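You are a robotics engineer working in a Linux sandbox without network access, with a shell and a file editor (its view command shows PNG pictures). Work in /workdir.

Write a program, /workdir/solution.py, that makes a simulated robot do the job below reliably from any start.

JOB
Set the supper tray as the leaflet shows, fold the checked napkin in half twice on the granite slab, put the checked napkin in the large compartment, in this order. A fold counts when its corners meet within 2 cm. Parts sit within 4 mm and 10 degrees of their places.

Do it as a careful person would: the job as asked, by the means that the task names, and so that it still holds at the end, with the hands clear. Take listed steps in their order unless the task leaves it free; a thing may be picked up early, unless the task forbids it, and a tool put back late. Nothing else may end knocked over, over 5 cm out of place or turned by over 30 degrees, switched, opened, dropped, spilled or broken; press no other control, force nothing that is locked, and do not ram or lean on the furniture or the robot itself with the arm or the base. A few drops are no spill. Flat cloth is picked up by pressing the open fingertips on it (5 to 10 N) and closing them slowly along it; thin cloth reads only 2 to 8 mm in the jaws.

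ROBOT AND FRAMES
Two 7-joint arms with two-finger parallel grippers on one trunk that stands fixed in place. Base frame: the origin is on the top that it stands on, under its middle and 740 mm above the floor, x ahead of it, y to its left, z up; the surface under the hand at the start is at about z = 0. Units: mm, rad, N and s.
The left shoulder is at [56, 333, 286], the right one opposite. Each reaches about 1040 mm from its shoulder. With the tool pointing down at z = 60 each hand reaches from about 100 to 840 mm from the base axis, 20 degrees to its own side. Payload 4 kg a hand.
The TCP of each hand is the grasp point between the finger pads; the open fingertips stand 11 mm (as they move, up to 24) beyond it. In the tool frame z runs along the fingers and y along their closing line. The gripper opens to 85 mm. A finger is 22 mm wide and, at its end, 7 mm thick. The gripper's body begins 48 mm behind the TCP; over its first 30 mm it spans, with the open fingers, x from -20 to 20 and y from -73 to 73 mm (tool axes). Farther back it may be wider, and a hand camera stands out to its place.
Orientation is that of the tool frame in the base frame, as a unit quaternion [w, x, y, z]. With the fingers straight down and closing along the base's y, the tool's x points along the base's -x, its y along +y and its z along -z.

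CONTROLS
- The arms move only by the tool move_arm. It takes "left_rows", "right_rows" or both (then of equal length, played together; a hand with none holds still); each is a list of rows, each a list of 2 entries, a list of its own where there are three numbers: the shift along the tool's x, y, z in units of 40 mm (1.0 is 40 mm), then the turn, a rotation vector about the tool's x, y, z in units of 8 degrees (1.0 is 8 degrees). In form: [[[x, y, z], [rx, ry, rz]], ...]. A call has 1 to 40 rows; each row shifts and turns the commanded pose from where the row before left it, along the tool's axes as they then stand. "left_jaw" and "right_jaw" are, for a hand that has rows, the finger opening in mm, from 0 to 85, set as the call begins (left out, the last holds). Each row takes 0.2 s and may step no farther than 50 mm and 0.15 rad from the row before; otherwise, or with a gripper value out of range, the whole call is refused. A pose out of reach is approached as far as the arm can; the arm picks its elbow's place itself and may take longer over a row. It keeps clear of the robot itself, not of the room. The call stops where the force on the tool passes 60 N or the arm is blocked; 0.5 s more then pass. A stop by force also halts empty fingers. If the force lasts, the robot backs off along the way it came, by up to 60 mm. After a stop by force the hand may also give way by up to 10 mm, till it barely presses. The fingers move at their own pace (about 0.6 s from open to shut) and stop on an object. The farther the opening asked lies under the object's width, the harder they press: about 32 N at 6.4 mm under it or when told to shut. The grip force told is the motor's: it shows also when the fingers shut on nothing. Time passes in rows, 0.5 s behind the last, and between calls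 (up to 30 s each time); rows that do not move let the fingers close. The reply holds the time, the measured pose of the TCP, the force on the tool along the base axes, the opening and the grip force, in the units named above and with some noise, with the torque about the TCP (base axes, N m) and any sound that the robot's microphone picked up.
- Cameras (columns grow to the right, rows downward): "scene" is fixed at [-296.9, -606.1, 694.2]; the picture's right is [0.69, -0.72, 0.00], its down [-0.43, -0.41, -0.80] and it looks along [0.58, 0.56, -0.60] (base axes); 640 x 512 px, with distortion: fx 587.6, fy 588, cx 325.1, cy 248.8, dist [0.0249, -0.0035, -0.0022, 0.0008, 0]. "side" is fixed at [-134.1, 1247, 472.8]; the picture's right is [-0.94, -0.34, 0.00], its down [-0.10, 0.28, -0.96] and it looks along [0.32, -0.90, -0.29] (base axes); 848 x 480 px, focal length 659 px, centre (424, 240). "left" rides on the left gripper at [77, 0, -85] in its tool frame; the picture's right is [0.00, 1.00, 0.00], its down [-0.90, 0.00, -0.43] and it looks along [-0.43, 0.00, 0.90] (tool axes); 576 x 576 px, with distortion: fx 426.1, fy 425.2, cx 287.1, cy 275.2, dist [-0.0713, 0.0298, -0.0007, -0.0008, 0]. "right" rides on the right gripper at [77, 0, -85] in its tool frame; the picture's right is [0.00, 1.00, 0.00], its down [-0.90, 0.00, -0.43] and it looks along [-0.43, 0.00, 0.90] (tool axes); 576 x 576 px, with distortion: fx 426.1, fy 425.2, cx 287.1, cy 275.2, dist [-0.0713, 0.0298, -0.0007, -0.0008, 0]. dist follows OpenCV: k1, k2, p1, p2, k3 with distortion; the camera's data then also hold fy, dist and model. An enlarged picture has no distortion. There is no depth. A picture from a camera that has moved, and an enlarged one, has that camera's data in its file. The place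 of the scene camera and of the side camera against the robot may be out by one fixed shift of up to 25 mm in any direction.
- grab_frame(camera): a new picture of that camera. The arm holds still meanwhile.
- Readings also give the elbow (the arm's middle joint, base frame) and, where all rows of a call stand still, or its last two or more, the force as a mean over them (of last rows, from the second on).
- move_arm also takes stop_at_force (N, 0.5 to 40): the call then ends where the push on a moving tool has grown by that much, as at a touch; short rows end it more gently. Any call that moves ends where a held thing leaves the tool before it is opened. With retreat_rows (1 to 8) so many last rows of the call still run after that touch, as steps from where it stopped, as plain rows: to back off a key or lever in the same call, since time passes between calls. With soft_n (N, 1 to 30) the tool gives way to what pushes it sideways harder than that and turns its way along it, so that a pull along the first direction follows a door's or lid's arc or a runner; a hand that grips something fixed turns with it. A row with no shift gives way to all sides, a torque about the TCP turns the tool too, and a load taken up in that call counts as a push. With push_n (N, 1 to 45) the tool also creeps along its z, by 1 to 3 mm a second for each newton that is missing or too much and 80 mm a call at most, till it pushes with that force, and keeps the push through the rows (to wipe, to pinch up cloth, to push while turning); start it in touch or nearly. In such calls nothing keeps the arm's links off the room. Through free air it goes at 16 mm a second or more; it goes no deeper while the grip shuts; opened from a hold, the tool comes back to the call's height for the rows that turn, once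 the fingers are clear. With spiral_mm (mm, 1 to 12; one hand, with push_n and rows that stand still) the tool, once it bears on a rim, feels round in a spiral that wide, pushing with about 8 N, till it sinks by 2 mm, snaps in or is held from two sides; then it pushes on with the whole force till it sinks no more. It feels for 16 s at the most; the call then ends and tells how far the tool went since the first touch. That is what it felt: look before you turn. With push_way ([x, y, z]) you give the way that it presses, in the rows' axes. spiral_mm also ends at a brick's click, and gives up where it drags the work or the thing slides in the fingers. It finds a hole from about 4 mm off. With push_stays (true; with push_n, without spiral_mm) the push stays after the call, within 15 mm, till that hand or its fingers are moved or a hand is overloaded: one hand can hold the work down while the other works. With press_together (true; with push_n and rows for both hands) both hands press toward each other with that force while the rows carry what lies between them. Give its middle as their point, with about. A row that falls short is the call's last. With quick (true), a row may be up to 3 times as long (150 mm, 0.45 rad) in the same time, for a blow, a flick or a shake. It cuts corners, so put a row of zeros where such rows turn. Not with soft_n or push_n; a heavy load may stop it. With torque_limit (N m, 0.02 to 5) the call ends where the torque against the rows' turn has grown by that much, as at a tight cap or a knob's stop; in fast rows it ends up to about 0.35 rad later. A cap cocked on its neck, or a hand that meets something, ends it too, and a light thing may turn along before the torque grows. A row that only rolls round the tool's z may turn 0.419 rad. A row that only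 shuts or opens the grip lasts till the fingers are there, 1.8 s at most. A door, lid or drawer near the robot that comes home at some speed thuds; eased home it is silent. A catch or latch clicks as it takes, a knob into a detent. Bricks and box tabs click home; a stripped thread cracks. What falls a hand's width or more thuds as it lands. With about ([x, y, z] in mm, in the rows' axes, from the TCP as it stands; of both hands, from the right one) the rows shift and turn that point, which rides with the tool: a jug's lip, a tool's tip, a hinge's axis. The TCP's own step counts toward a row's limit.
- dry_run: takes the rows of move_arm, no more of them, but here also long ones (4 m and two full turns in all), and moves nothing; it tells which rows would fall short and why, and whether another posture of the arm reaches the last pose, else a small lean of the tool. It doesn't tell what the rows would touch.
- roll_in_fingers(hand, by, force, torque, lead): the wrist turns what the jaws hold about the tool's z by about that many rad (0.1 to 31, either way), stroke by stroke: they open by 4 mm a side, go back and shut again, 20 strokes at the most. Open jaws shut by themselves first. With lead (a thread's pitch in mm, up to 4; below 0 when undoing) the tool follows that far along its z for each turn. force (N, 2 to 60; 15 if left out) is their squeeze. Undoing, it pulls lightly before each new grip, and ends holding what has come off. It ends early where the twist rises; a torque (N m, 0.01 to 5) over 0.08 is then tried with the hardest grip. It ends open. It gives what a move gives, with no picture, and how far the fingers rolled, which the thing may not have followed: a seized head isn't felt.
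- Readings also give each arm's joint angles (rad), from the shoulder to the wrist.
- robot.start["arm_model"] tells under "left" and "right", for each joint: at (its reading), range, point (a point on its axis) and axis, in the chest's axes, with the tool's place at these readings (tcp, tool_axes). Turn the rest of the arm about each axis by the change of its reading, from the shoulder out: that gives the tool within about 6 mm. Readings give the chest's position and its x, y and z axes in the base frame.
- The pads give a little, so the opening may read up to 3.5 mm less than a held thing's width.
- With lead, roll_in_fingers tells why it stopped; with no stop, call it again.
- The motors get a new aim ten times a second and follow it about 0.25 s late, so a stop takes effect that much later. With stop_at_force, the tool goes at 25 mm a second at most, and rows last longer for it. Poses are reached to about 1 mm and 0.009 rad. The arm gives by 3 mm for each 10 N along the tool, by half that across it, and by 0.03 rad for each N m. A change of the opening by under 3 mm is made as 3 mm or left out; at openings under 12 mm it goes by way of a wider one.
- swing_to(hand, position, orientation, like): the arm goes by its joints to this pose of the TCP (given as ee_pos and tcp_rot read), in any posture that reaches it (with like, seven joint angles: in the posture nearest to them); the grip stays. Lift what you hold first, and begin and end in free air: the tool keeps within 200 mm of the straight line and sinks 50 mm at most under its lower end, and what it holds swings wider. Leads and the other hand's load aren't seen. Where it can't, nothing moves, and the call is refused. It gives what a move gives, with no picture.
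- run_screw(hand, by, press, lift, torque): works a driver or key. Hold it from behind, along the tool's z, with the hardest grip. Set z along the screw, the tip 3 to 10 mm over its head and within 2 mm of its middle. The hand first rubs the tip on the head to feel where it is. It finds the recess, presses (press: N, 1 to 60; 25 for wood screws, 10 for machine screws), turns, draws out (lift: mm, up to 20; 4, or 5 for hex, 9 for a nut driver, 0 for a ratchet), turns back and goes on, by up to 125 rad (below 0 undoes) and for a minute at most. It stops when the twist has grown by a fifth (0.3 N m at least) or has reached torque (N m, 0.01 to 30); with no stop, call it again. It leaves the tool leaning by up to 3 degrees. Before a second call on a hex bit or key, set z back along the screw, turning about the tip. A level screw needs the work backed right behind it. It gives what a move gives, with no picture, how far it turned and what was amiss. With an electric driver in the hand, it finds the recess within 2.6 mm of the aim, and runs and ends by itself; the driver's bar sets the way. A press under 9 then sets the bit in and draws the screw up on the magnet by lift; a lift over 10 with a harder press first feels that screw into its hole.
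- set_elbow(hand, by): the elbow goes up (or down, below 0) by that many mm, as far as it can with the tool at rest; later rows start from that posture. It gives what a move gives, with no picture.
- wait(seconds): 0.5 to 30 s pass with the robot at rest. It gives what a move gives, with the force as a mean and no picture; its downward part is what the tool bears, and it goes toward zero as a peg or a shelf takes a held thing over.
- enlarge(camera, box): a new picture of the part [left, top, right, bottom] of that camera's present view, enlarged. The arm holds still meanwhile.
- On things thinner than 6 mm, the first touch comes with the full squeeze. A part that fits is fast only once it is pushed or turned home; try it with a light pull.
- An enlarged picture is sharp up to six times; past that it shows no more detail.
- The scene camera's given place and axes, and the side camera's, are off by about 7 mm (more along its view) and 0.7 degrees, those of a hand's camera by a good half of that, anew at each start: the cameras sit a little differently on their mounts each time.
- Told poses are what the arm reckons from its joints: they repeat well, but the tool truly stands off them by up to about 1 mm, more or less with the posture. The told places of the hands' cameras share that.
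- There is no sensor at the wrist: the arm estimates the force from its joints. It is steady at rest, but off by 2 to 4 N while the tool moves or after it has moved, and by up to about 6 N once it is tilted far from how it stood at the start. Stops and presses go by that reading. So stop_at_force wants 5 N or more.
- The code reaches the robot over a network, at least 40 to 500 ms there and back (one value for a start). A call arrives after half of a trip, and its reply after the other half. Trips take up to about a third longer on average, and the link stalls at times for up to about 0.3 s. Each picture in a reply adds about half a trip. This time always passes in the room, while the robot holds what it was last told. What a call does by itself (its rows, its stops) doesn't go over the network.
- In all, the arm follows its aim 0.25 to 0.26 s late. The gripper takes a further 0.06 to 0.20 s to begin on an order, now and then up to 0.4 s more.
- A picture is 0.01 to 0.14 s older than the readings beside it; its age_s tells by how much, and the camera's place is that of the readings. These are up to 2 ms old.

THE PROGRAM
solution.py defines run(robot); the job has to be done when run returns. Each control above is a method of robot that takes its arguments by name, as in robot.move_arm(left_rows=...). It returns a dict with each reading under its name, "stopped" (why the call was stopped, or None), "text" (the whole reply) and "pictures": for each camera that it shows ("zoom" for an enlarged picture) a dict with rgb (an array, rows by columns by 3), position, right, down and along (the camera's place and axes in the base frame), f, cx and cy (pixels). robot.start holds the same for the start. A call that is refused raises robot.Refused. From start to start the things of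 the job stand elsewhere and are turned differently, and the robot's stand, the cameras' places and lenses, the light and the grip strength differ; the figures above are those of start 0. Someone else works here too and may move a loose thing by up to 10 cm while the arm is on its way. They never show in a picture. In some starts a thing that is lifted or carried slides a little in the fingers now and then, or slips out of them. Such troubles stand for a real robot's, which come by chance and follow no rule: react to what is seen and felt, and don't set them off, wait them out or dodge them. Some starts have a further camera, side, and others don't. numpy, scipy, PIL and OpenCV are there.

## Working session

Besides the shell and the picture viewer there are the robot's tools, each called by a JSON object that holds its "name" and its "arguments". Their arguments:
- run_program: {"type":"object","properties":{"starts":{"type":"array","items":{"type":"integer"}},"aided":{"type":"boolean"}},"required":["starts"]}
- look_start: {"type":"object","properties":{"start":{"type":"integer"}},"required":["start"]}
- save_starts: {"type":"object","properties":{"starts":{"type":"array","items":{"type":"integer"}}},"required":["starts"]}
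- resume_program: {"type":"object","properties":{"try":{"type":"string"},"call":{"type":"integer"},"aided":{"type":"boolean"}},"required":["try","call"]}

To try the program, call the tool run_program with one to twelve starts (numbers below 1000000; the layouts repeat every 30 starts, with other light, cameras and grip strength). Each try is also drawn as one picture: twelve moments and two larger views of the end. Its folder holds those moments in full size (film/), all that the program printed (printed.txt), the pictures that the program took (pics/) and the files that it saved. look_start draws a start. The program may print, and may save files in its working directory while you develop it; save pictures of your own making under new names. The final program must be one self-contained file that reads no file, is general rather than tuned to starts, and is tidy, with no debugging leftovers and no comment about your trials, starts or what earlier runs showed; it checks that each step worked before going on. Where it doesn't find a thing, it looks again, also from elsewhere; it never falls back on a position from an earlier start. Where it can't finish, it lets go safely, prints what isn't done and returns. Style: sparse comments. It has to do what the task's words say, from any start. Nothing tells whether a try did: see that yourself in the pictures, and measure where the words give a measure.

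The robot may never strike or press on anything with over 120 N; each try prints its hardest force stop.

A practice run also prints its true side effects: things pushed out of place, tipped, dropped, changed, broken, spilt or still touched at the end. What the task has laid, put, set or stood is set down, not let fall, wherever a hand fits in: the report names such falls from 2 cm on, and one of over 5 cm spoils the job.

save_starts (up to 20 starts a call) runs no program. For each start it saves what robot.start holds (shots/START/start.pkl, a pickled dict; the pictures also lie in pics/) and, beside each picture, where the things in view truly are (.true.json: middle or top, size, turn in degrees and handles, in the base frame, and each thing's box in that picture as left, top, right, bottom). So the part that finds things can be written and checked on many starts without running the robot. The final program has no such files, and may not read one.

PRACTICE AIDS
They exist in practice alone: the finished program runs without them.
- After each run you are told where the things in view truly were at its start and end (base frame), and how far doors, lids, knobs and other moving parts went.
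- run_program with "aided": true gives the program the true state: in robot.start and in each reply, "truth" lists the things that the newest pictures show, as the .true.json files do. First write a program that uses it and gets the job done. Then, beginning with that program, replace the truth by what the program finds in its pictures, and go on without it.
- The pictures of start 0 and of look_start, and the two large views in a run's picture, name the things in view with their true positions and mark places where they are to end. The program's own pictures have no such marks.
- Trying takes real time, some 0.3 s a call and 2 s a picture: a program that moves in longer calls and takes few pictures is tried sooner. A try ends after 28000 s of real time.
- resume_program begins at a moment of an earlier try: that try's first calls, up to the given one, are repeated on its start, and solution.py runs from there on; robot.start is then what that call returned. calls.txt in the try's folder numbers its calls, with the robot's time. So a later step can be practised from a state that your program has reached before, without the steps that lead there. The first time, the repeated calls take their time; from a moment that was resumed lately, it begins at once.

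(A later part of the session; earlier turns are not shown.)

View /workdir/tmp/m1.png

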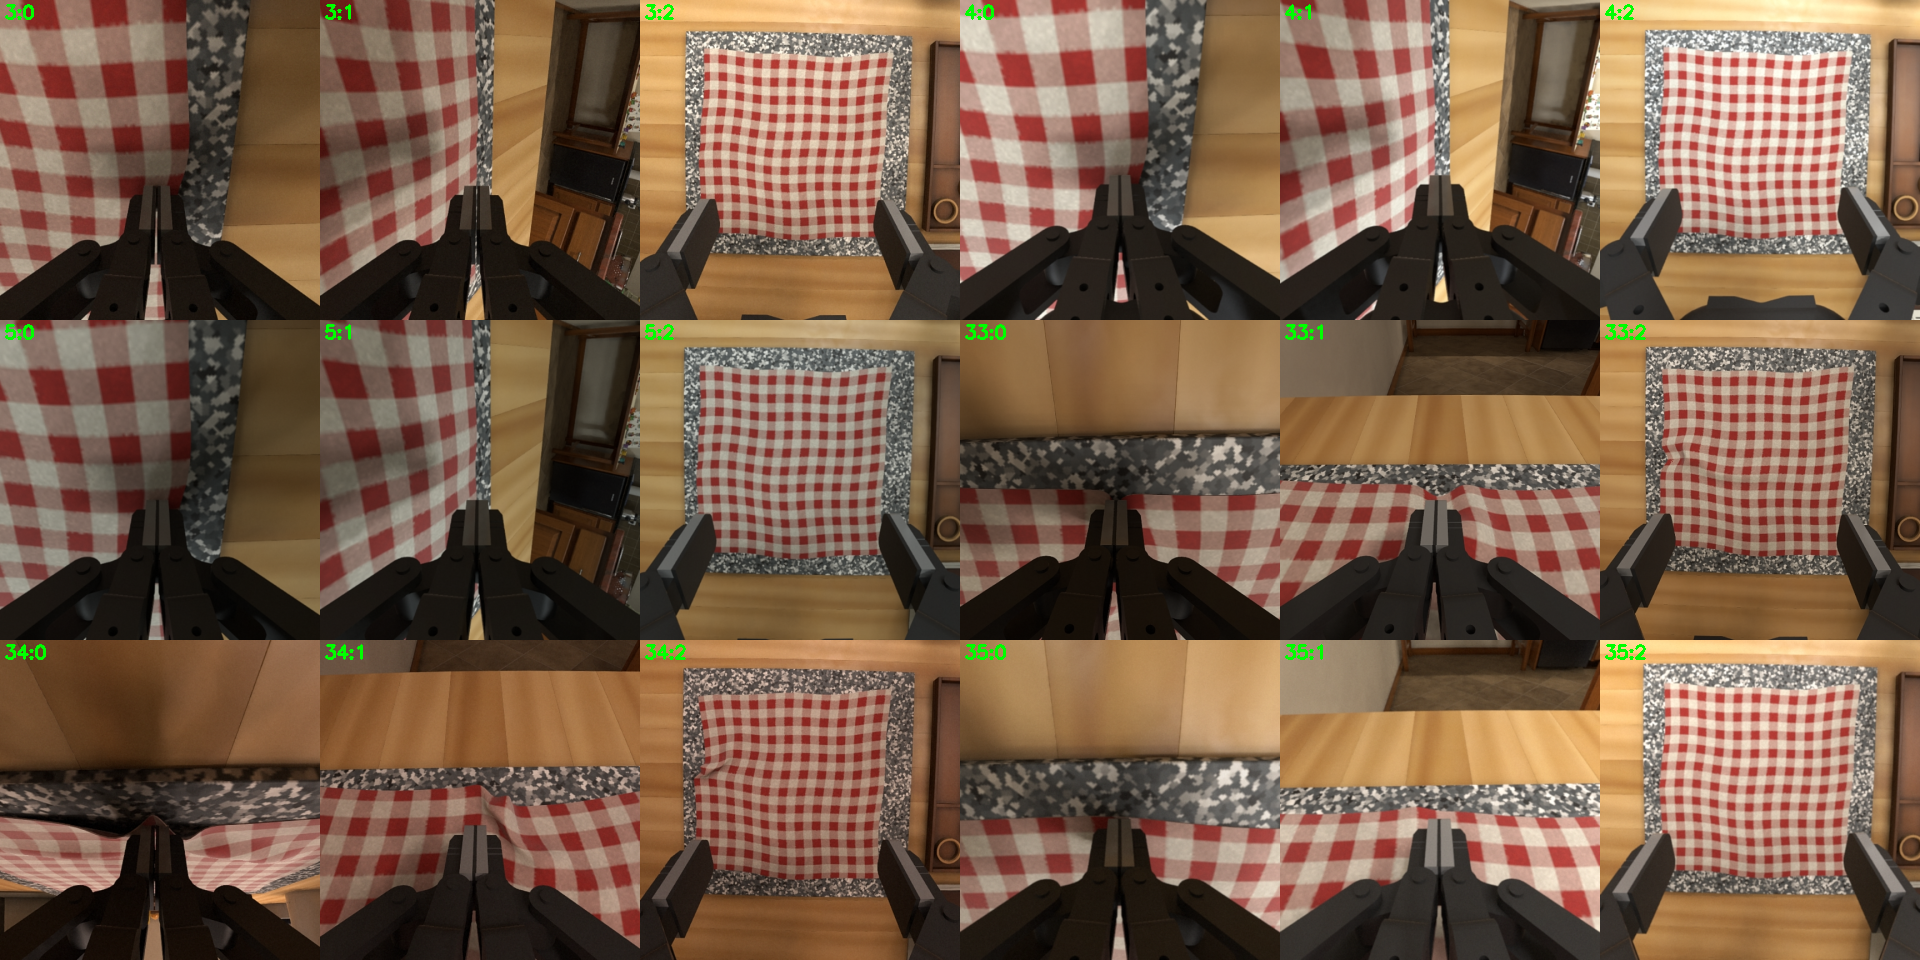

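```bash
cd /workdir && ls && ls dev runs tmp && cat dev/a_motion.py
```

```text
dev
pics
runs
shots
solution.py
start0
tmp
dev:
a_motion.py
kin_test.py
x1.py
x2.py
x3.py
x4.py
x5.py
xl.py
xlib.py

runs:
003_start0
004_start3
005_start12
005_start3
005_start33
005_start35
005_start4
005_start5
006_start12
006_start3
006_start33
006_start35
006_start4
006_start5
007_start27
007_start29
007_start3
007_start33
007_start34
007_start35
007_start4
007_start5
008_start3
008_start33
008_start34
008_start35
008_start4
008_start5

tmp:
m1.png
mont.py
runm.py
t.py
tab.py
import cv2
import numpy as np
from scipy import ndimage
from scipy.optimize import least_squares
from scipy.spatial.transform import Rotation

UP = np.array([0.0, 0.0, 1.0])
TOOL_DOWN = np.diag([-1.0, 1.0, -1.0])
STILL = [[0.0, 0.0, 0.0], [0.0, 0.0, 0.0]]
TIP = 24.0  # closed fingertips beyond the TCP


class Trouble(Exception):
    """A step that did not work out."""


def unit(v):
    v = np.asarray(v, float)
    return v / max(np.linalg.norm(v), 1e-9)


def norm(v):
    return float(np.linalg.norm(v))


def at(xy, z):
    return np.array([xy[0], xy[1], z], float)


def heading(v):
    return float(np.degrees(np.arctan2(v[1], v[0])))


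def way(degrees):
    return np.array([np.cos(np.radians(degrees)), np.sin(np.radians(degrees)), 0.0])


def wrap(degrees):
    return (degrees + 180.0) % 360.0 - 180.0


def turn(axis, degrees):
    return Rotation.from_rotvec(unit(axis) * np.radians(degrees)).as_matrix()


def tool(yaw, pitch=0.0):
    """Fingers down with the camera facing `yaw`; pitch swings the fingertips that way."""
    return turn(UP, yaw) @ turn([0, -1, 0], pitch) @ TOOL_DOWN


def reach_of_tips(gap):
    return float(np.interp(gap, [0, 20, 40, 60, 85], [23.7, 23.9, 21.9, 18.5, 10.6]))


def subdivide(pose, poses, step, twist=0.13):
    """The poses with enough others between them to keep each step short."""
    p0, r0 = pose
    out = []
    for p1, r1 in poses:
        rot = Rotation.from_matrix(r0.T @ r1).as_rotvec()
        n = int(max(1, np.ceil(norm(p1 - p0) / step), np.ceil(norm(rot) / twist)))
        between = Rotation.from_rotvec(np.arange(1, n + 1)[:, None] / n * rot).as_matrix()
        out += [(p0 + (p1 - p0) * (i + 1) / n, r0 @ between[i]) for i in range(n)]
        p0, r0 = p1, r1
    return out


class Chain:
    """Kinematics of one arm, for many postures at once."""

    def __init__(self, start, side):
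        model = start["arm_model"][side]
        origin, chest = np.array(start["chest position"]), np.array(start["chest axes"])
        self.rest = np.array(model["at"])
        self.limits = np.array(model["range"])
        self.points = np.array(model["point"]) @ chest + origin
        self.axes = np.array([unit(a) for a in model["axis"]]) @ chest
        self.tcp = np.array(model["tcp"]) @ chest + origin
        self.frame = Rotation.from_matrix((np.array(model["tool_axes"]) @ chest).T).as_matrix()
        self.skews = [np.cross(np.eye(3), a) for a in self.axes]
        self.base = self.points[0]

    def forward(self, q):
        r, t = np.tile(np.eye(3), (len(q), 1, 1)), np.zeros((len(q), 3))
        points, axes = np.zeros((2, len(q), 7, 3))
        for i, k in enumerate(self.skews):
            points[:, i], axes[:, i] = r @ self.points[i] + t, r @ self.axes[i]
            d = (q[:, i] - self.rest[i])[:, None, None]
            r = r @ (np.eye(3) + np.sin(d) * k + (1 - np.cos(d)) * (k @ k))
            t = points[:, i] - r @ self.points[i]
        return r @ self.tcp + t, r @ self.frame, points, axes

    def approach(self, q, pose, rounds):
        """Least joint motion toward a pose, as the arm's own controller goes."""
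        for i in range(rounds + 1):
            p, r, points, axes = self.forward(q)
            error = np.hstack([(pose[0] - p) / 300,
                               Rotation.from_matrix(pose[1] @ r.transpose(0, 2, 1)).as_rotvec()])
            if i == rounds:
                return q, np.linalg.norm(error, axis=1) * 300, points
            jac = np.concatenate([np.cross(axes, p[:, None] - points) / 300, axes], axis=2)
            gram = jac.transpose(0, 2, 1) @ jac + 1e-4 * np.eye(6)
            dq = (jac @ np.linalg.solve(gram, error[..., None]))[..., 0]
            q = q + dq / np.maximum(1, np.abs(dq).max(axis=1, keepdims=True) / 0.4)

    def strain(self, q, miss, points):
        """0 for an easy posture; 1 and more is not to be used."""
        room = np.minimum(q - self.limits[:, 0], self.limits[:, 1] - q)
        room[:, 3] = np.minimum(room[:, 3], (q[:, 3] - 0.25) / 2)
        tight = np.array([0.35, 0.25, 0.35, 0.03, 0.35, 0.08, 0.35])
        easy = np.array([0.9, 0.8, 0.9, 0.14, 0.9, 0.3, 0.8])
        joints = np.clip((easy - room) / (easy - tight), 0, None).max(axis=1)
        elbow = np.clip((520 - points[:, 3, 2]) / 260, 0, None)
        return np.maximum.reduce([joints, elbow, np.clip(miss / 2 - 0.5, 0, None)])

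    def postures(self, pose):
        wrist = pose[0] - 310 * pose[1][:, 2] - self.base
        lean = heading(np.cross(self.axes[1], UP))
        q1 = self.rest[0] + np.radians(wrap(heading(wrist) - lean)) * np.sign(self.axes[0, 2])
        seeds = np.array([[q1 + 0.5 * s * k, 0.6, s, 1.6, 0.0, q6, q7] for s, k in
                          ((0, 0), (0.7, 1), (0.7, -1), (-0.7, 1), (-0.7, -1))
                          for q6 in (0.9, -0.4) for q7 in (-1.5, 1.5)])
        q, miss, points = self.approach(seeds, pose, 22)
        q = np.radians(wrap(np.degrees(q)))
        return q[(self.strain(q, miss, points) < 1) & (q[:, 1] > -0.6)]

    def follow(self, q, poses):
        """The worst strain on the way through the poses, from each posture in q."""
        worst = np.zeros(len(q))
        for pose in poses:
            before = q
            q, miss, points = self.approach(q, pose, 2)
            jump = np.clip(np.abs(q - before).max(axis=1) / 0.35 - 1, 0, None)
            worst = np.maximum.reduce([worst, self.strain(q, miss, points), jump])
            if worst.min() >= 1:
                break
        return worst

    def plan(self, poses, near):
        """The posture from which the poses are followed best, and its strain."""
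        q = self.postures(poses[0])
        if not len(q):
            return None, np.inf
        strain = self.follow(q, subdivide(poses[0], poses, 40))
        rank = strain + 0.02 * np.linalg.norm(q - near, axis=1) + 0.08 * np.abs(q[:, 2]) + 9 * (strain >= 1)
        best = int(np.argmin(rank))
        return q[best], float(strain[best])


class Hand:
    """One arm with its gripper and camera."""

    def __init__(self, robot, readings, side):
        self.robot, self.readings, self.side = robot, readings, side
        self.chain = Chain(robot.start, side)

    def read(self, name):
        return np.array(self.readings[f"{self.side}_{name}"], float)

    @property
    def pose(self):
        w, x, y, z = self.read("tcp_rot")
        return self.read("ee_pos"), Rotation.from_quat([x, y, z, w]).as_matrix()

    @property
    def joints(self):
        return self.read("joint angles")

    @property
    def gap(self):
        return float(self.read("finger_gap"))

    def call(self, control, **arguments):
        reply = getattr(self.robot, control)(**arguments)
        self.readings.update(reply)
        return reply

    def rows(self, rows, jaw=None, **options):
        if jaw is not None:
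            options[f"{self.side}_jaw"] = float(np.clip(jaw, 0, 85))
        return self.call("move_arm", **{f"{self.side}_rows": rows}, **options)

    def stay(self, count=1, **options):
        return self.rows([STILL] * count, **options)

    def move(self, poses, step=40.0, settle=0, **options):
        """Through the poses in straight lines; returns why it was stopped, or None."""
        p0, r0 = self.pose
        rows = []
        for p, r in subdivide((p0, r0), poses, step):
            spin = np.degrees(Rotation.from_matrix(r0.T @ r).as_rotvec())
            rows.append([(r0.T @ (p - p0) / 40).tolist(), (spin / 8).tolist()])
            p0, r0 = p, r
        rows += [STILL] * settle
        for i in range(0, len(rows), 40):
            reply = self.rows(rows[i:i + 40], **options)
            if reply["stopped"]:
                return reply["stopped"]
            if "out of reach" in reply["text"] and norm(self.pose[0] - p0) > 4:
                return "out of reach"
        return None

    def swing(self, pose, q):
        x, y, z, w = Rotation.from_matrix(pose[1]).as_quat()
        return self.call("swing_to", hand=self.side, position=pose[0].tolist(),
                         orientation=[w, x, y, z], like=q.tolist())
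```

```bash
cd /workdir && cat dev/xl.py && cat dev/x5.py && cat dev/x4.py && cat tmp/runm.py tmp/mont.py
```

```text
import os, time, pickle
np.set_printoptions(precision=1, suppress=True, linewidth=200)
LOG = open('log.txt', 'a')
def log(*a):
    print(*a, file=LOG, flush=True)
def start_no():
    return int(os.getcwd().split('start')[-1].split('_')[0])
_call = Hand.call
def _logged(self, control, **k):
    t = time.time()
    r = _call(self, control, **k); h = self.side
    if h+'_ee_pos' in r:
        known = ('_ee_pos','_tcp_rot','_ft_force','_torque','_finger_gap','_grasp_force','_joint angles','_elbow','chest','time','joints allow','mean force')
        extra = [l[:200] for l in r['text'].split('\n') if not any(x in l.split(':')[0] for x in known)]
        log('%.1f' % r['time'], control, h, {a: (len(v) if 'rows' in a and not isinstance(v, int) else v) for a, v in k.items() if a not in ('hand','position','orientation','like')}, '->', r[h+'_ee_pos'], 'F', r[h+'_ft_force'], 'gap', r[h+'_finger_gap'], r[h+'_grasp_force'], 'q', np.round(r[h+'_joint angles'], 2).tolist(), extra or '', 'real %.1f' % (time.time()-t))
    return r
Hand.call = _logged
def truth(H, name):
    for t in H.readings.get('truth', []):
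        if t['name'] == name: return t
def zoom_at(H, cam, P, size):
    c = H.robot.start['pictures'][cam]
    d = np.array(P, float) - c['position']; z = d @ c['along']
    u, v = c['cx'] + c['f']*(d @ c['right'])/z, c['cy'] + c['f']*(d @ c['down'])/z
    h, w = c['rgb'].shape[:2]; a = min(w/2, size/2*c['f']/z); b = a*h/w
    u = np.clip(u, a, w-a); v = np.clip(v, b, h-b)
    return H.call('enlarge', camera=cam, box=[int(x) for x in (u-a, v-b, u+a, v+b)])['pictures']['zoom']
def pic(H, cam=None):
    return H.call('grab_frame', camera=cam or H.side)['pictures'][cam or H.side]
def nap(H, tag=''):
    t = truth(H, 'checked napkin')
    s = 'NAP %s %s top %s open %s' % (tag, np.array(t['own_corners']).astype(int).tolist(), t['top_z'], t['lies_open'])
    log(s)
    return np.array(t['own_corners'])
def goto(H, poses, jaw=None, safe=170):
    p, r = H.pose
    if p[2] < safe - 5: H.move([(at(p, safe), r)], jaw=jaw)
    first = (at(poses[0][0], max(safe, poses[0][0][2])), poses[0][1])
    q, s = H.chain.plan([first] + poses, H.joints)
    log('plan strain', s)
    direct = H.chain.follow(H.joints[None], subdivide(H.pose, [first] + poses, 40))[0]
    if direct < min(s + 0.2, 0.9):
        H.move([first], jaw=jaw)
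    else:
        H.swing(first, q)
        if jaw is not None: H.stay(1, jaw=jaw)
def best(H, options):
    res = [(H.chain.plan(o, H.joints)[1] + c, i) for i, (c, o) in enumerate(options)]
    log('options', [round(r[0], 2) for r in res])
    return min(res)[1]
def arc(g, e, Hh, R0, R1, n=16, z0=9.5, zend=20, shape=1.0):
    g = at(g, z0); e = at(e, z0); rv = Rotation.from_matrix(R1 @ R0.T).as_rotvec()
    out = []
    for i in range(1, n+1):
        s = i/n; u = (1-np.cos(np.pi*s))/2
        R = Rotation.from_rotvec(rv*s).as_matrix() @ R0
        out.append((g + (e-g)*u + UP*(Hh*abs(np.sin(np.pi*s))**shape + (zend-z0)*s) - TIP*R[:, 2], R))
    return out
def pinch(H, g, R, jaw=36, force=7, z=9.5):
    p = at(g, z) - reach_of_tips(jaw)*R[:, 2]
    H.move([(p + 40*UP, R)], jaw=jaw)
    H.move([(p + 2*UP, R)], step=20)
    H.stay(2, push_n=force)
    H.stay(2, push_n=force, jaw=0)
    log('pinched', H.gap)
def overview(H, mid, tag, z=300):
    opts = [(0.002*abs(y), [(at(mid, z) + 100*way(y)*0.35, tool(y, -22))]) for y in (0, 90, -90, 180)]
    o = opts[best(H, opts)][1]
    goto(H, o, jaw=85)
    pic(H)
    return nap(H, tag)
def inward(H, g, R):
    """lean the tool as much as the reach asks"""
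    d = at(g, 0) - at(H.chain.base, 0); r = norm(d)
    ax = np.cross(UP, unit(d))
    if r < 265: return turn(ax, np.degrees(np.arcsin((265-r)/330))) @ R
    if r > 690: return turn(ax, -np.degrees(np.arcsin((r-690)/330))) @ R
    return R
def carry(H, g, e, close_dir, Hh, tilt, jaw=36, z=9.5, zend=22, spin=0, mid=None, force=7, shots=(), shape=1.0, opening=22):
    ax = np.cross(UP, unit(at(e, 0) - at(g, 0)))
    opts = []
    for t in (tilt, tilt*0.7, tilt*0.4, 0):
        for yaw in (close_dir + 90, close_dir - 90):
            R0 = inward(H, g, tool(yaw)); R1 = inward(H, e, turn(ax, t) @ tool(yaw + spin))
            opts.append((0.02*(tilt - t), [(at(g, z) - TIP*R0[:, 2], R0)] + arc(g, e, Hh, R0, R1, z0=z, zend=zend, shape=shape)))
    W = opts[best(H, opts)][1]
    goto(H, W, jaw=jaw, safe=130)
    pinch(H, g, W[0][1], jaw, force, z)
    if 'grip' in shots: pic(H)
    H.move(W[1:9])
    if 'mid' in shots: zoom_at(H, 'scene', mid + 40*UP, 560); nap(H, 'mid')
    H.move(W[9:])
    if 'end' in shots: pic(H); nap(H, 'end')
    H.stay(1, jaw=opening)
    p, R = H.pose
    H.move([(p - 25*R[:, 2], R), (p - 25*R[:, 2] + 70*UP, R)], step=25)
def profile(g, e, R0, pts, z0=9.5):
    """pts: (distance along (negative: from the end), height, tilt)"""
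    g = at(g, z0); e = at(e, z0); d = unit(e-g); L = norm(e-g); ax = np.cross(UP, d)
    out = []
    for s, h, t in pts:
        R = turn(ax, t) @ R0
        out.append((g + d*(s if s < 1000 - 500 else L + s - 1000) + UP*h - TIP*R[:, 2], R))
    return out
def run_profile(H, g, e, close_dir, pts, jaw=36, z=9.5, force=7, mid=None, shots=(), opening=22, step=30):
    opts = [(0, profile(g, e, inward(H, g, tool(yaw)), [(0, 0, 0)] + pts, z)) for yaw in (close_dir+90, close_dir-90)]
    W = opts[best(H, opts)][1]
    goto(H, W, jaw=jaw, safe=130)
    pinch(H, g, W[0][1], jaw, force, z)
    k = 1
    for i in list(shots) + [len(W)-1]:
        if i >= k: H.move(W[k:i+1], step=step)
        k = i+1
        if i in shots: zoom_at(H, 'scene', mid + 40*UP, 520); nap(H, 'mid')
    H.stay(1, jaw=opening)
    p, R = H.pose
    H.move([(p - 25*R[:, 2], R), (p - 25*R[:, 2] + 70*UP, R)], step=25)
def run(robot):
    H = Hand(robot, dict(robot.start), 'right'); s = start_no()
    C = nap(H); NL, NR, FR, FL = C; mid = C.mean(0)
    ey = unit(FL-FR); ex = unit(FR-NR)
    cd, jaw, inset, h, t0, t = {3: (88, 20, 7, 45, 0, 55), 4: (88, 14, 4, 50, 0, 55), 5: (88, 28, 4, 45, 0, 55), 33: (-2, 24, 8, 45, 0, 70), 34: (-2, 24, 6, 60, -35, 75), 35: (-2, 16, 4, 35, 0, 70)}[s]
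    g = (FR+NR)/2 + inset*ey; e = (FL+NL)/2 - 10*ey
    pts = [(0, 0, t0), (h*0.25, h*0.55, t0 + (t-t0)*0.6), (h*0.9, h, t), (130, h, t), (930, h, t), (1000, 18, min(t, 50))]
    opts = [(0, profile(g, e, tool(yaw), pts)) for yaw in ((cd+90, cd-90) if cd > 45 else (cd-90,))]
    if cd < 45: opts = [(0, profile(g, e, tool(cd+90), pts))]
    W = opts[best(H, opts)][1]
    goto(H, W, jaw=jaw, safe=130)
    pinch(H, g, W[0][1], jaw, 7, 9.5 + 11*abs(np.sin(np.radians(t0))))
    pic(H)
    H.move(W[1:3], step=15); pic(H); nap(H, 'mid')
    H.move(W[3:4], step=20); nap(H, 'mid')
    H.move(W[4:], step=30)
    H.stay(1, jaw=22)
    p, R = H.pose
    H.move([(p - 25*R[:, 2], R), (p - 25*R[:, 2] + 70*UP, R)], step=25)
    C = overview(H, mid, 'one')
def run(robot):
    H = Hand(robot, dict(robot.start), 'right'); s = start_no()
    C = nap(H); NL, NR, FR, FL = C; mid = C.mean(0)
    ey = unit(FL-FR); ex = unit(FR-NR)
    if s in (3, 4, 5, 33, 35, 34):
        h, t, jaw = {3: (45, 45, 36), 4: (70, 45, 36), 5: (70, 45, 70), 33: (100, 45, 36), 35: (30, 50, 36), 34: (55, 45, 70)}[s]
        g = (FR+NR)/2 + (jaw/2-4)*ey; e = (FL+NL)/2 - 10*ey
        run_profile(H, g, e, 88, [(h*0.3, h*0.6, t*0.6), (h*0.9, h, t), (130, h, t), (930, h, t), (1000, 18, t)], jaw=jaw, mid=mid, shots=(2, 3))
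    elif s == 27:
        g = mid; e = mid + 300*ey
        run_profile(H, g, e, 88, [(0, 80, 0), (0, 175, 0), (30, 150, 10), (90, 80, 30), (160, 15, 40)], jaw=50, mid=mid, shots=(1, 2))
    elif s == 29:
        g = (FR+FL)/2 - 12*ex; e = g + 300*unit(ey + 0.5*ex)
        run_profile(H, g, e, 88, [(0, 160, 0), (-180, 370, 0), (-140, 300, 0), (100, 25, 0)], jaw=40, mid=mid, shots=(1, 2))
    C = overview(H, mid, 'one')
import sys,glob; sys.path.insert(0,'/workdir/tmp')
from mont import mont
import cv2
# usage: runm.py run starts(comma) indices(comma) size
run,starts,idx,size=sys.argv[1],sys.argv[2].split(','),[int(i) for i in sys.argv[3].split(',')],int(sys.argv[4])
cols=int(sys.argv[5]) if len(sys.argv)>5 else len(idx)
fs=[];L=[]
for s in starts:
    g=sorted(f for f in glob.glob(f'/workdir/runs/{run}_start{s}/pics/*.png') if '/000_' not in f)
    for i in idx:
        try: im=cv2.imread(g[i])
        except IndexError: im=cv2.imread(g[-1])*0
        fs.append(cv2.resize(im,(size,size*im.shape[0]//im.shape[1]),interpolation=cv2.INTER_AREA)); L.append(f'{s}:{i}')
mont(fs,'/workdir/tmp/m1.png',cols,1.0,L)
import sys,cv2,numpy as np
def mont(files,out,cols,scale=1.0,labels=None):
    ims=[cv2.imread(f) if isinstance(f,str) else f for f in files]
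    ims=[cv2.resize(i,None,fx=scale,fy=scale,interpolation=cv2.INTER_AREA if scale<1 else cv2.INTER_CUBIC) for i in ims]
    h=max(i.shape[0] for i in ims);w=max(i.shape[1] for i in ims)
    rows=(len(ims)+cols-1)//cols
    M=np.zeros((rows*h,cols*w,3),np.uint8)
    for k,i in enumerate(ims):
        i=i.copy()
        if labels: cv2.putText(i,str(labels[k]),(4,18),0,0.6,(0,255,0),2)
        M[k//cols*h:k//cols*h+i.shape[0],k%cols*w:k%cols*w+i.shape[1]]=i
    cv2.imwrite(out,M)
if __name__=='__main__':
    out,cols,scale=sys.argv[1],int(sys.argv[2]),float(sys.argv[3])
    fs=sys.argv[4:]
    mont(fs,out,cols,scale,[f.split('/')[-1][:-4] for f in fs])
```

View /workdir/start0/pics/000_scene.png

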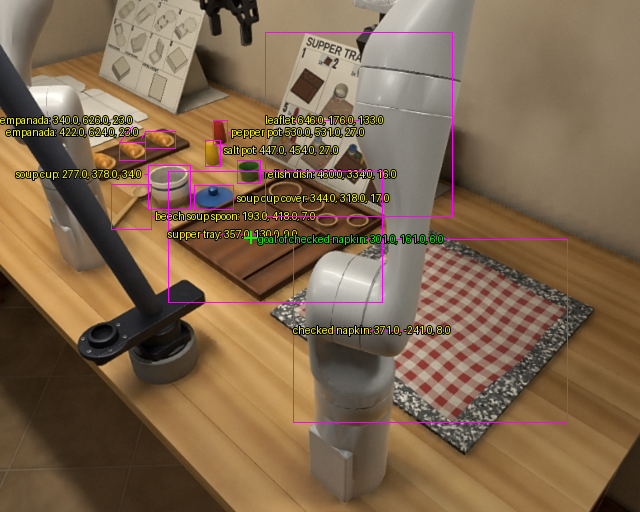

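```bash
cd /workdir && ls runs/007_start3 runs/007_start3/pics runs/007_start3/film && cat runs/007_start3/log.txt | cut -c1-260 && cat shots/3/pics/000_right.true.json | head -c 2500; python3 tmp/runm.py 007 3,4,33 0,1,2 400
```

```text
runs/007_start3:
calls.txt
film
film.png
log.txt
pics
printed.txt
solution.py

runs/007_start3/film:
00_0s.png
01_0s.png
02_10s.png
03_10s.png
04_21s.png
05_21s.png
06_27s.png
07_27s.png
08_37s.png
09_37s.png
10_38s.png
11_38s.png

runs/007_start3/pics:
000_left.json
000_left.png
000_right.json
000_right.png
000_scene.json
000_scene.png
000_side.json
000_side.png
010_zoom.json
010_zoom.png
012_zoom.json
012_zoom.png
021_right.json
021_right.png
NAP  [[209, -422, 9], [202, -746, 9], [525, -759, 9], [532, -436, 9]] top 11.0 open 1.0
options [0.0, 0.65]
plan strain 0.03239014054095063
10.3 swing_to right {} -> [364.3, -738.4, 129.6] F [-0.5, 0.0, -0.5] gap 85.3 0.0 q [-1.09, 0.67, -0.26, 1.53, 0.19, 0.97, 0.74]  real 11.4
11.7 move_arm right {'right_rows': 1, 'right_jaw': 36.0} -> [364.4, -738.4, 129.6] F [-0.5, 0.0, -0.5] gap 36.5 0.1 q [-1.09, 0.67, -0.26, 1.53, 0.19, 0.96, 0.74]  real 2.5
12.7 move_arm right {'right_rows': 2, 'right_jaw': 36.0} -> [363.8, -739.0, 71.9] F [-1.4, 0.4, 0.2] gap 36.5 0.0 q [-1.08, 0.75, -0.23, 1.59, 0.21, 0.82, 0.73]  real 1.3
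14.0 move_arm right {'right_rows': 2} -> [362.7, -737.7, 33.7] F [1.0, -1.2, -0.7] gap 36.5 0.1 q [-1.06, 0.81, -0.21, 1.62, 0.23, 0.73, 0.71]  real 2.1
15.0 move_arm right {'right_rows': 2, 'push_n': 7} -> [363.2, -739.1, 31.8] F [-0.8, -0.1, 6.9] gap 36.7 1.4 q [-1.06, 0.82, -0.21, 1.62, 0.23, 0.72, 0.71]  real 8.1
20.8 move_arm right {'right_rows': 2, 'push_n': 7, 'right_jaw': 0.0} -> [364.3, -739.0, 33.0] F [-0.7, 1.7, 6.9] gap 1.9 11.4 q [-1.06, 0.82, -0.21, 1.62, 0.23, 0.73, 0.71]  real 26.5
pinched 1.9
22.9 move_arm right {'right_rows': 7} -> [363.8, -681.0, 67.1] F [0.3, 1.2, 0.9] gap 1.9 11.1 q [0.26, 0.99, 0.99, 2.25, 0.39, -0.1, -0.1]  real 13.2
NAP mid [[208, -441, 9], [228, -759, 37], [498, -764, 47], [529, -452, 9]] top 66.0 open 0.9
24.3 move_arm right {'right_rows': 3} -> [365.8, -590.1, 70.7] F [1.1, 0.4, -0.3] gap 1.9 11.4 q [0.55, 0.98, 1.0, 2.34, 0.28, 0.02, -0.19]  real 6.9
NAP mid [[208, -441, 9], [316, -714, 10], [514, -601, 40], [529, -452, 9]] top 66.0 open 0.72
26.5 move_arm right {'right_rows': 7} -> [370.3, -422.3, 44.1] F [0.2, 0.7, 0.2] gap 1.9 11.7 q [0.97, 1.0, 0.85, 2.24, 0.14, 0.41, -0.48]  real 13.5
27.7 move_arm right {'right_rows': 1, 'right_jaw': 22.0} -> [370.6, -422.5, 44.1] F [0.1, 0.8, 0.4] gap 21.9 0.1 q [0.97, 1.0, 0.84, 2.24, 0.14, 0.41, -0.48]  real 7.0
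29.4 move_arm right {'right_rows': 5} -> [371.3, -404.9, 132.2] F [0.7, 0.2, 1.8] gap 21.9 0.0 q [1.1, 0.76, 0.99, 2.2, 0.23, 0.67, -0.43]  real 6.1
options [0.0, 0.18, 0.18, 0.36]
30.7 move_arm right {'right_rows': 1, 'right_jaw': 85.0} -> [371.7, -405.5, 169.6] F [-0.1, -0.8, 1.5] gap 85.3 0.0 q [1.15, 0.68, 1.06, 2.17, 0.27, 0.78, -0.4]  real 1.8
plan strain 0.0
36.8 swing_to right {} -> [401.8, -590.7, 300.3] F [0.2, -1.1, 1.4] gap 85.3 0.1 q [-0.04, 0.66, 0.95, 1.24, -0.22, 1.73, -2.22]  real 8.9
37.6 move_arm right {'right_rows': 1, 'right_jaw': 85.0} -> [401.8, -590.6, 300.2] F [0.4, -1.2, 1.2] gap 85.3 0.1 q [-0.03, 0.66, 0.95, 1.24, -0.22, 1.73, -2.22]  real 2.1
NAP one [[206, -440, 9], [340, -555, 12], [526, -416, 9], [529, -452, 9]] top 24.0 open 0.53
{"time_s": 0.0, "things": [{"name": "soup cup", "centre": [98.0, -72.0, 34.0], "size": [82.0, 82.0, 68.0], "yaw": -141.0, "tilt": 0, "foot_top_z": [0.0, 68.0]}, {"name": "soup cup cover", "centre": [260.0, -11.0, 17.0], "size": [84.0, 84.0, 34.0], "yaw": -125.0, "tilt": 0, "foot_top_z": [0.0, 34.0]}, {"name": "salt pot", "centre": [429.0, 120.0, 27.0], "size": [33.0, 32.0, 54.0], "yaw": 133.0, "tilt": 0, "foot_top_z": [0.0, 54.0]}, {"name": "pepper pot", "centre": [475.0, 150.0, 27.0], "size": [33.0, 32.0, 54.0], "yaw": -144.0, "tilt": 0, "foot_top_z": [0.0, 54.0]}, {"name": "relish dish", "centre": [401.0, -43.0, 16.0], "size": [52.0, 52.0, 32.0], "yaw": -117.0, "tilt": 0, "foot_top_z": [0.0, 32.0]}, {"name": "beech soup spoon", "centre": [228.0, 78.0, 7.0], "size": [40.0, 173.0, 13.0], "yaw": -80.0, "tilt": 0, "foot_top_z": [0.0, 13.0]}, {"name": "checked napkin", "centre": [371.0, -594.0, 8.0], "corners": [[202.0, -746.0, 9.0], [525.0, -759.0, 9.0], [532.0, -436.0, 9.0], [209.0, -422.0, 9.0]], "top_z": 11.0, "own_corners":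 [[209.0, -422.0, 9.0], [202.0, -746.0, 9.0], [525.0, -759.0, 9.0], [532.0, -436.0, 9.0]], "lies_open": 1.0, "box": [-20, -33, 391, 323]}, {"name": "granite slab", "top": [371.0, -593.0, 8.0], "size": [386.0, 386.0], "yaw": -91.0}, {"name": "large compartment", "top": [301.0, -192.0, 6.0], "size": [204.0, 200.0], "yaw": -91.0}, {"name": "leaflet", "centre": [646.0, -178.0, 133.0], "size": [420.0, 193.0, 265.0], "yaw": -91.0, "tilt": 0, "foot_top_z": [0.0, 265.0], "box": [368, 326, 595, 582]}, {"name": "supper tray", "centre": [357.0, -223.0, 9.0], "size": [280.0, 330.0, 18.0], "yaw": -91.0, "tilt": 0, "foot_top_z": [0.0, 18.0], "box": [407, -32, 595, 316]}, {"name": "empanada", "centre": [422.0, 271.0, 23.0], "size": [94.0, 47.0, 23.0], "yaw": -88.0, "tilt": 0, "foot_top_z": [12.0, 35.0]}]}
```

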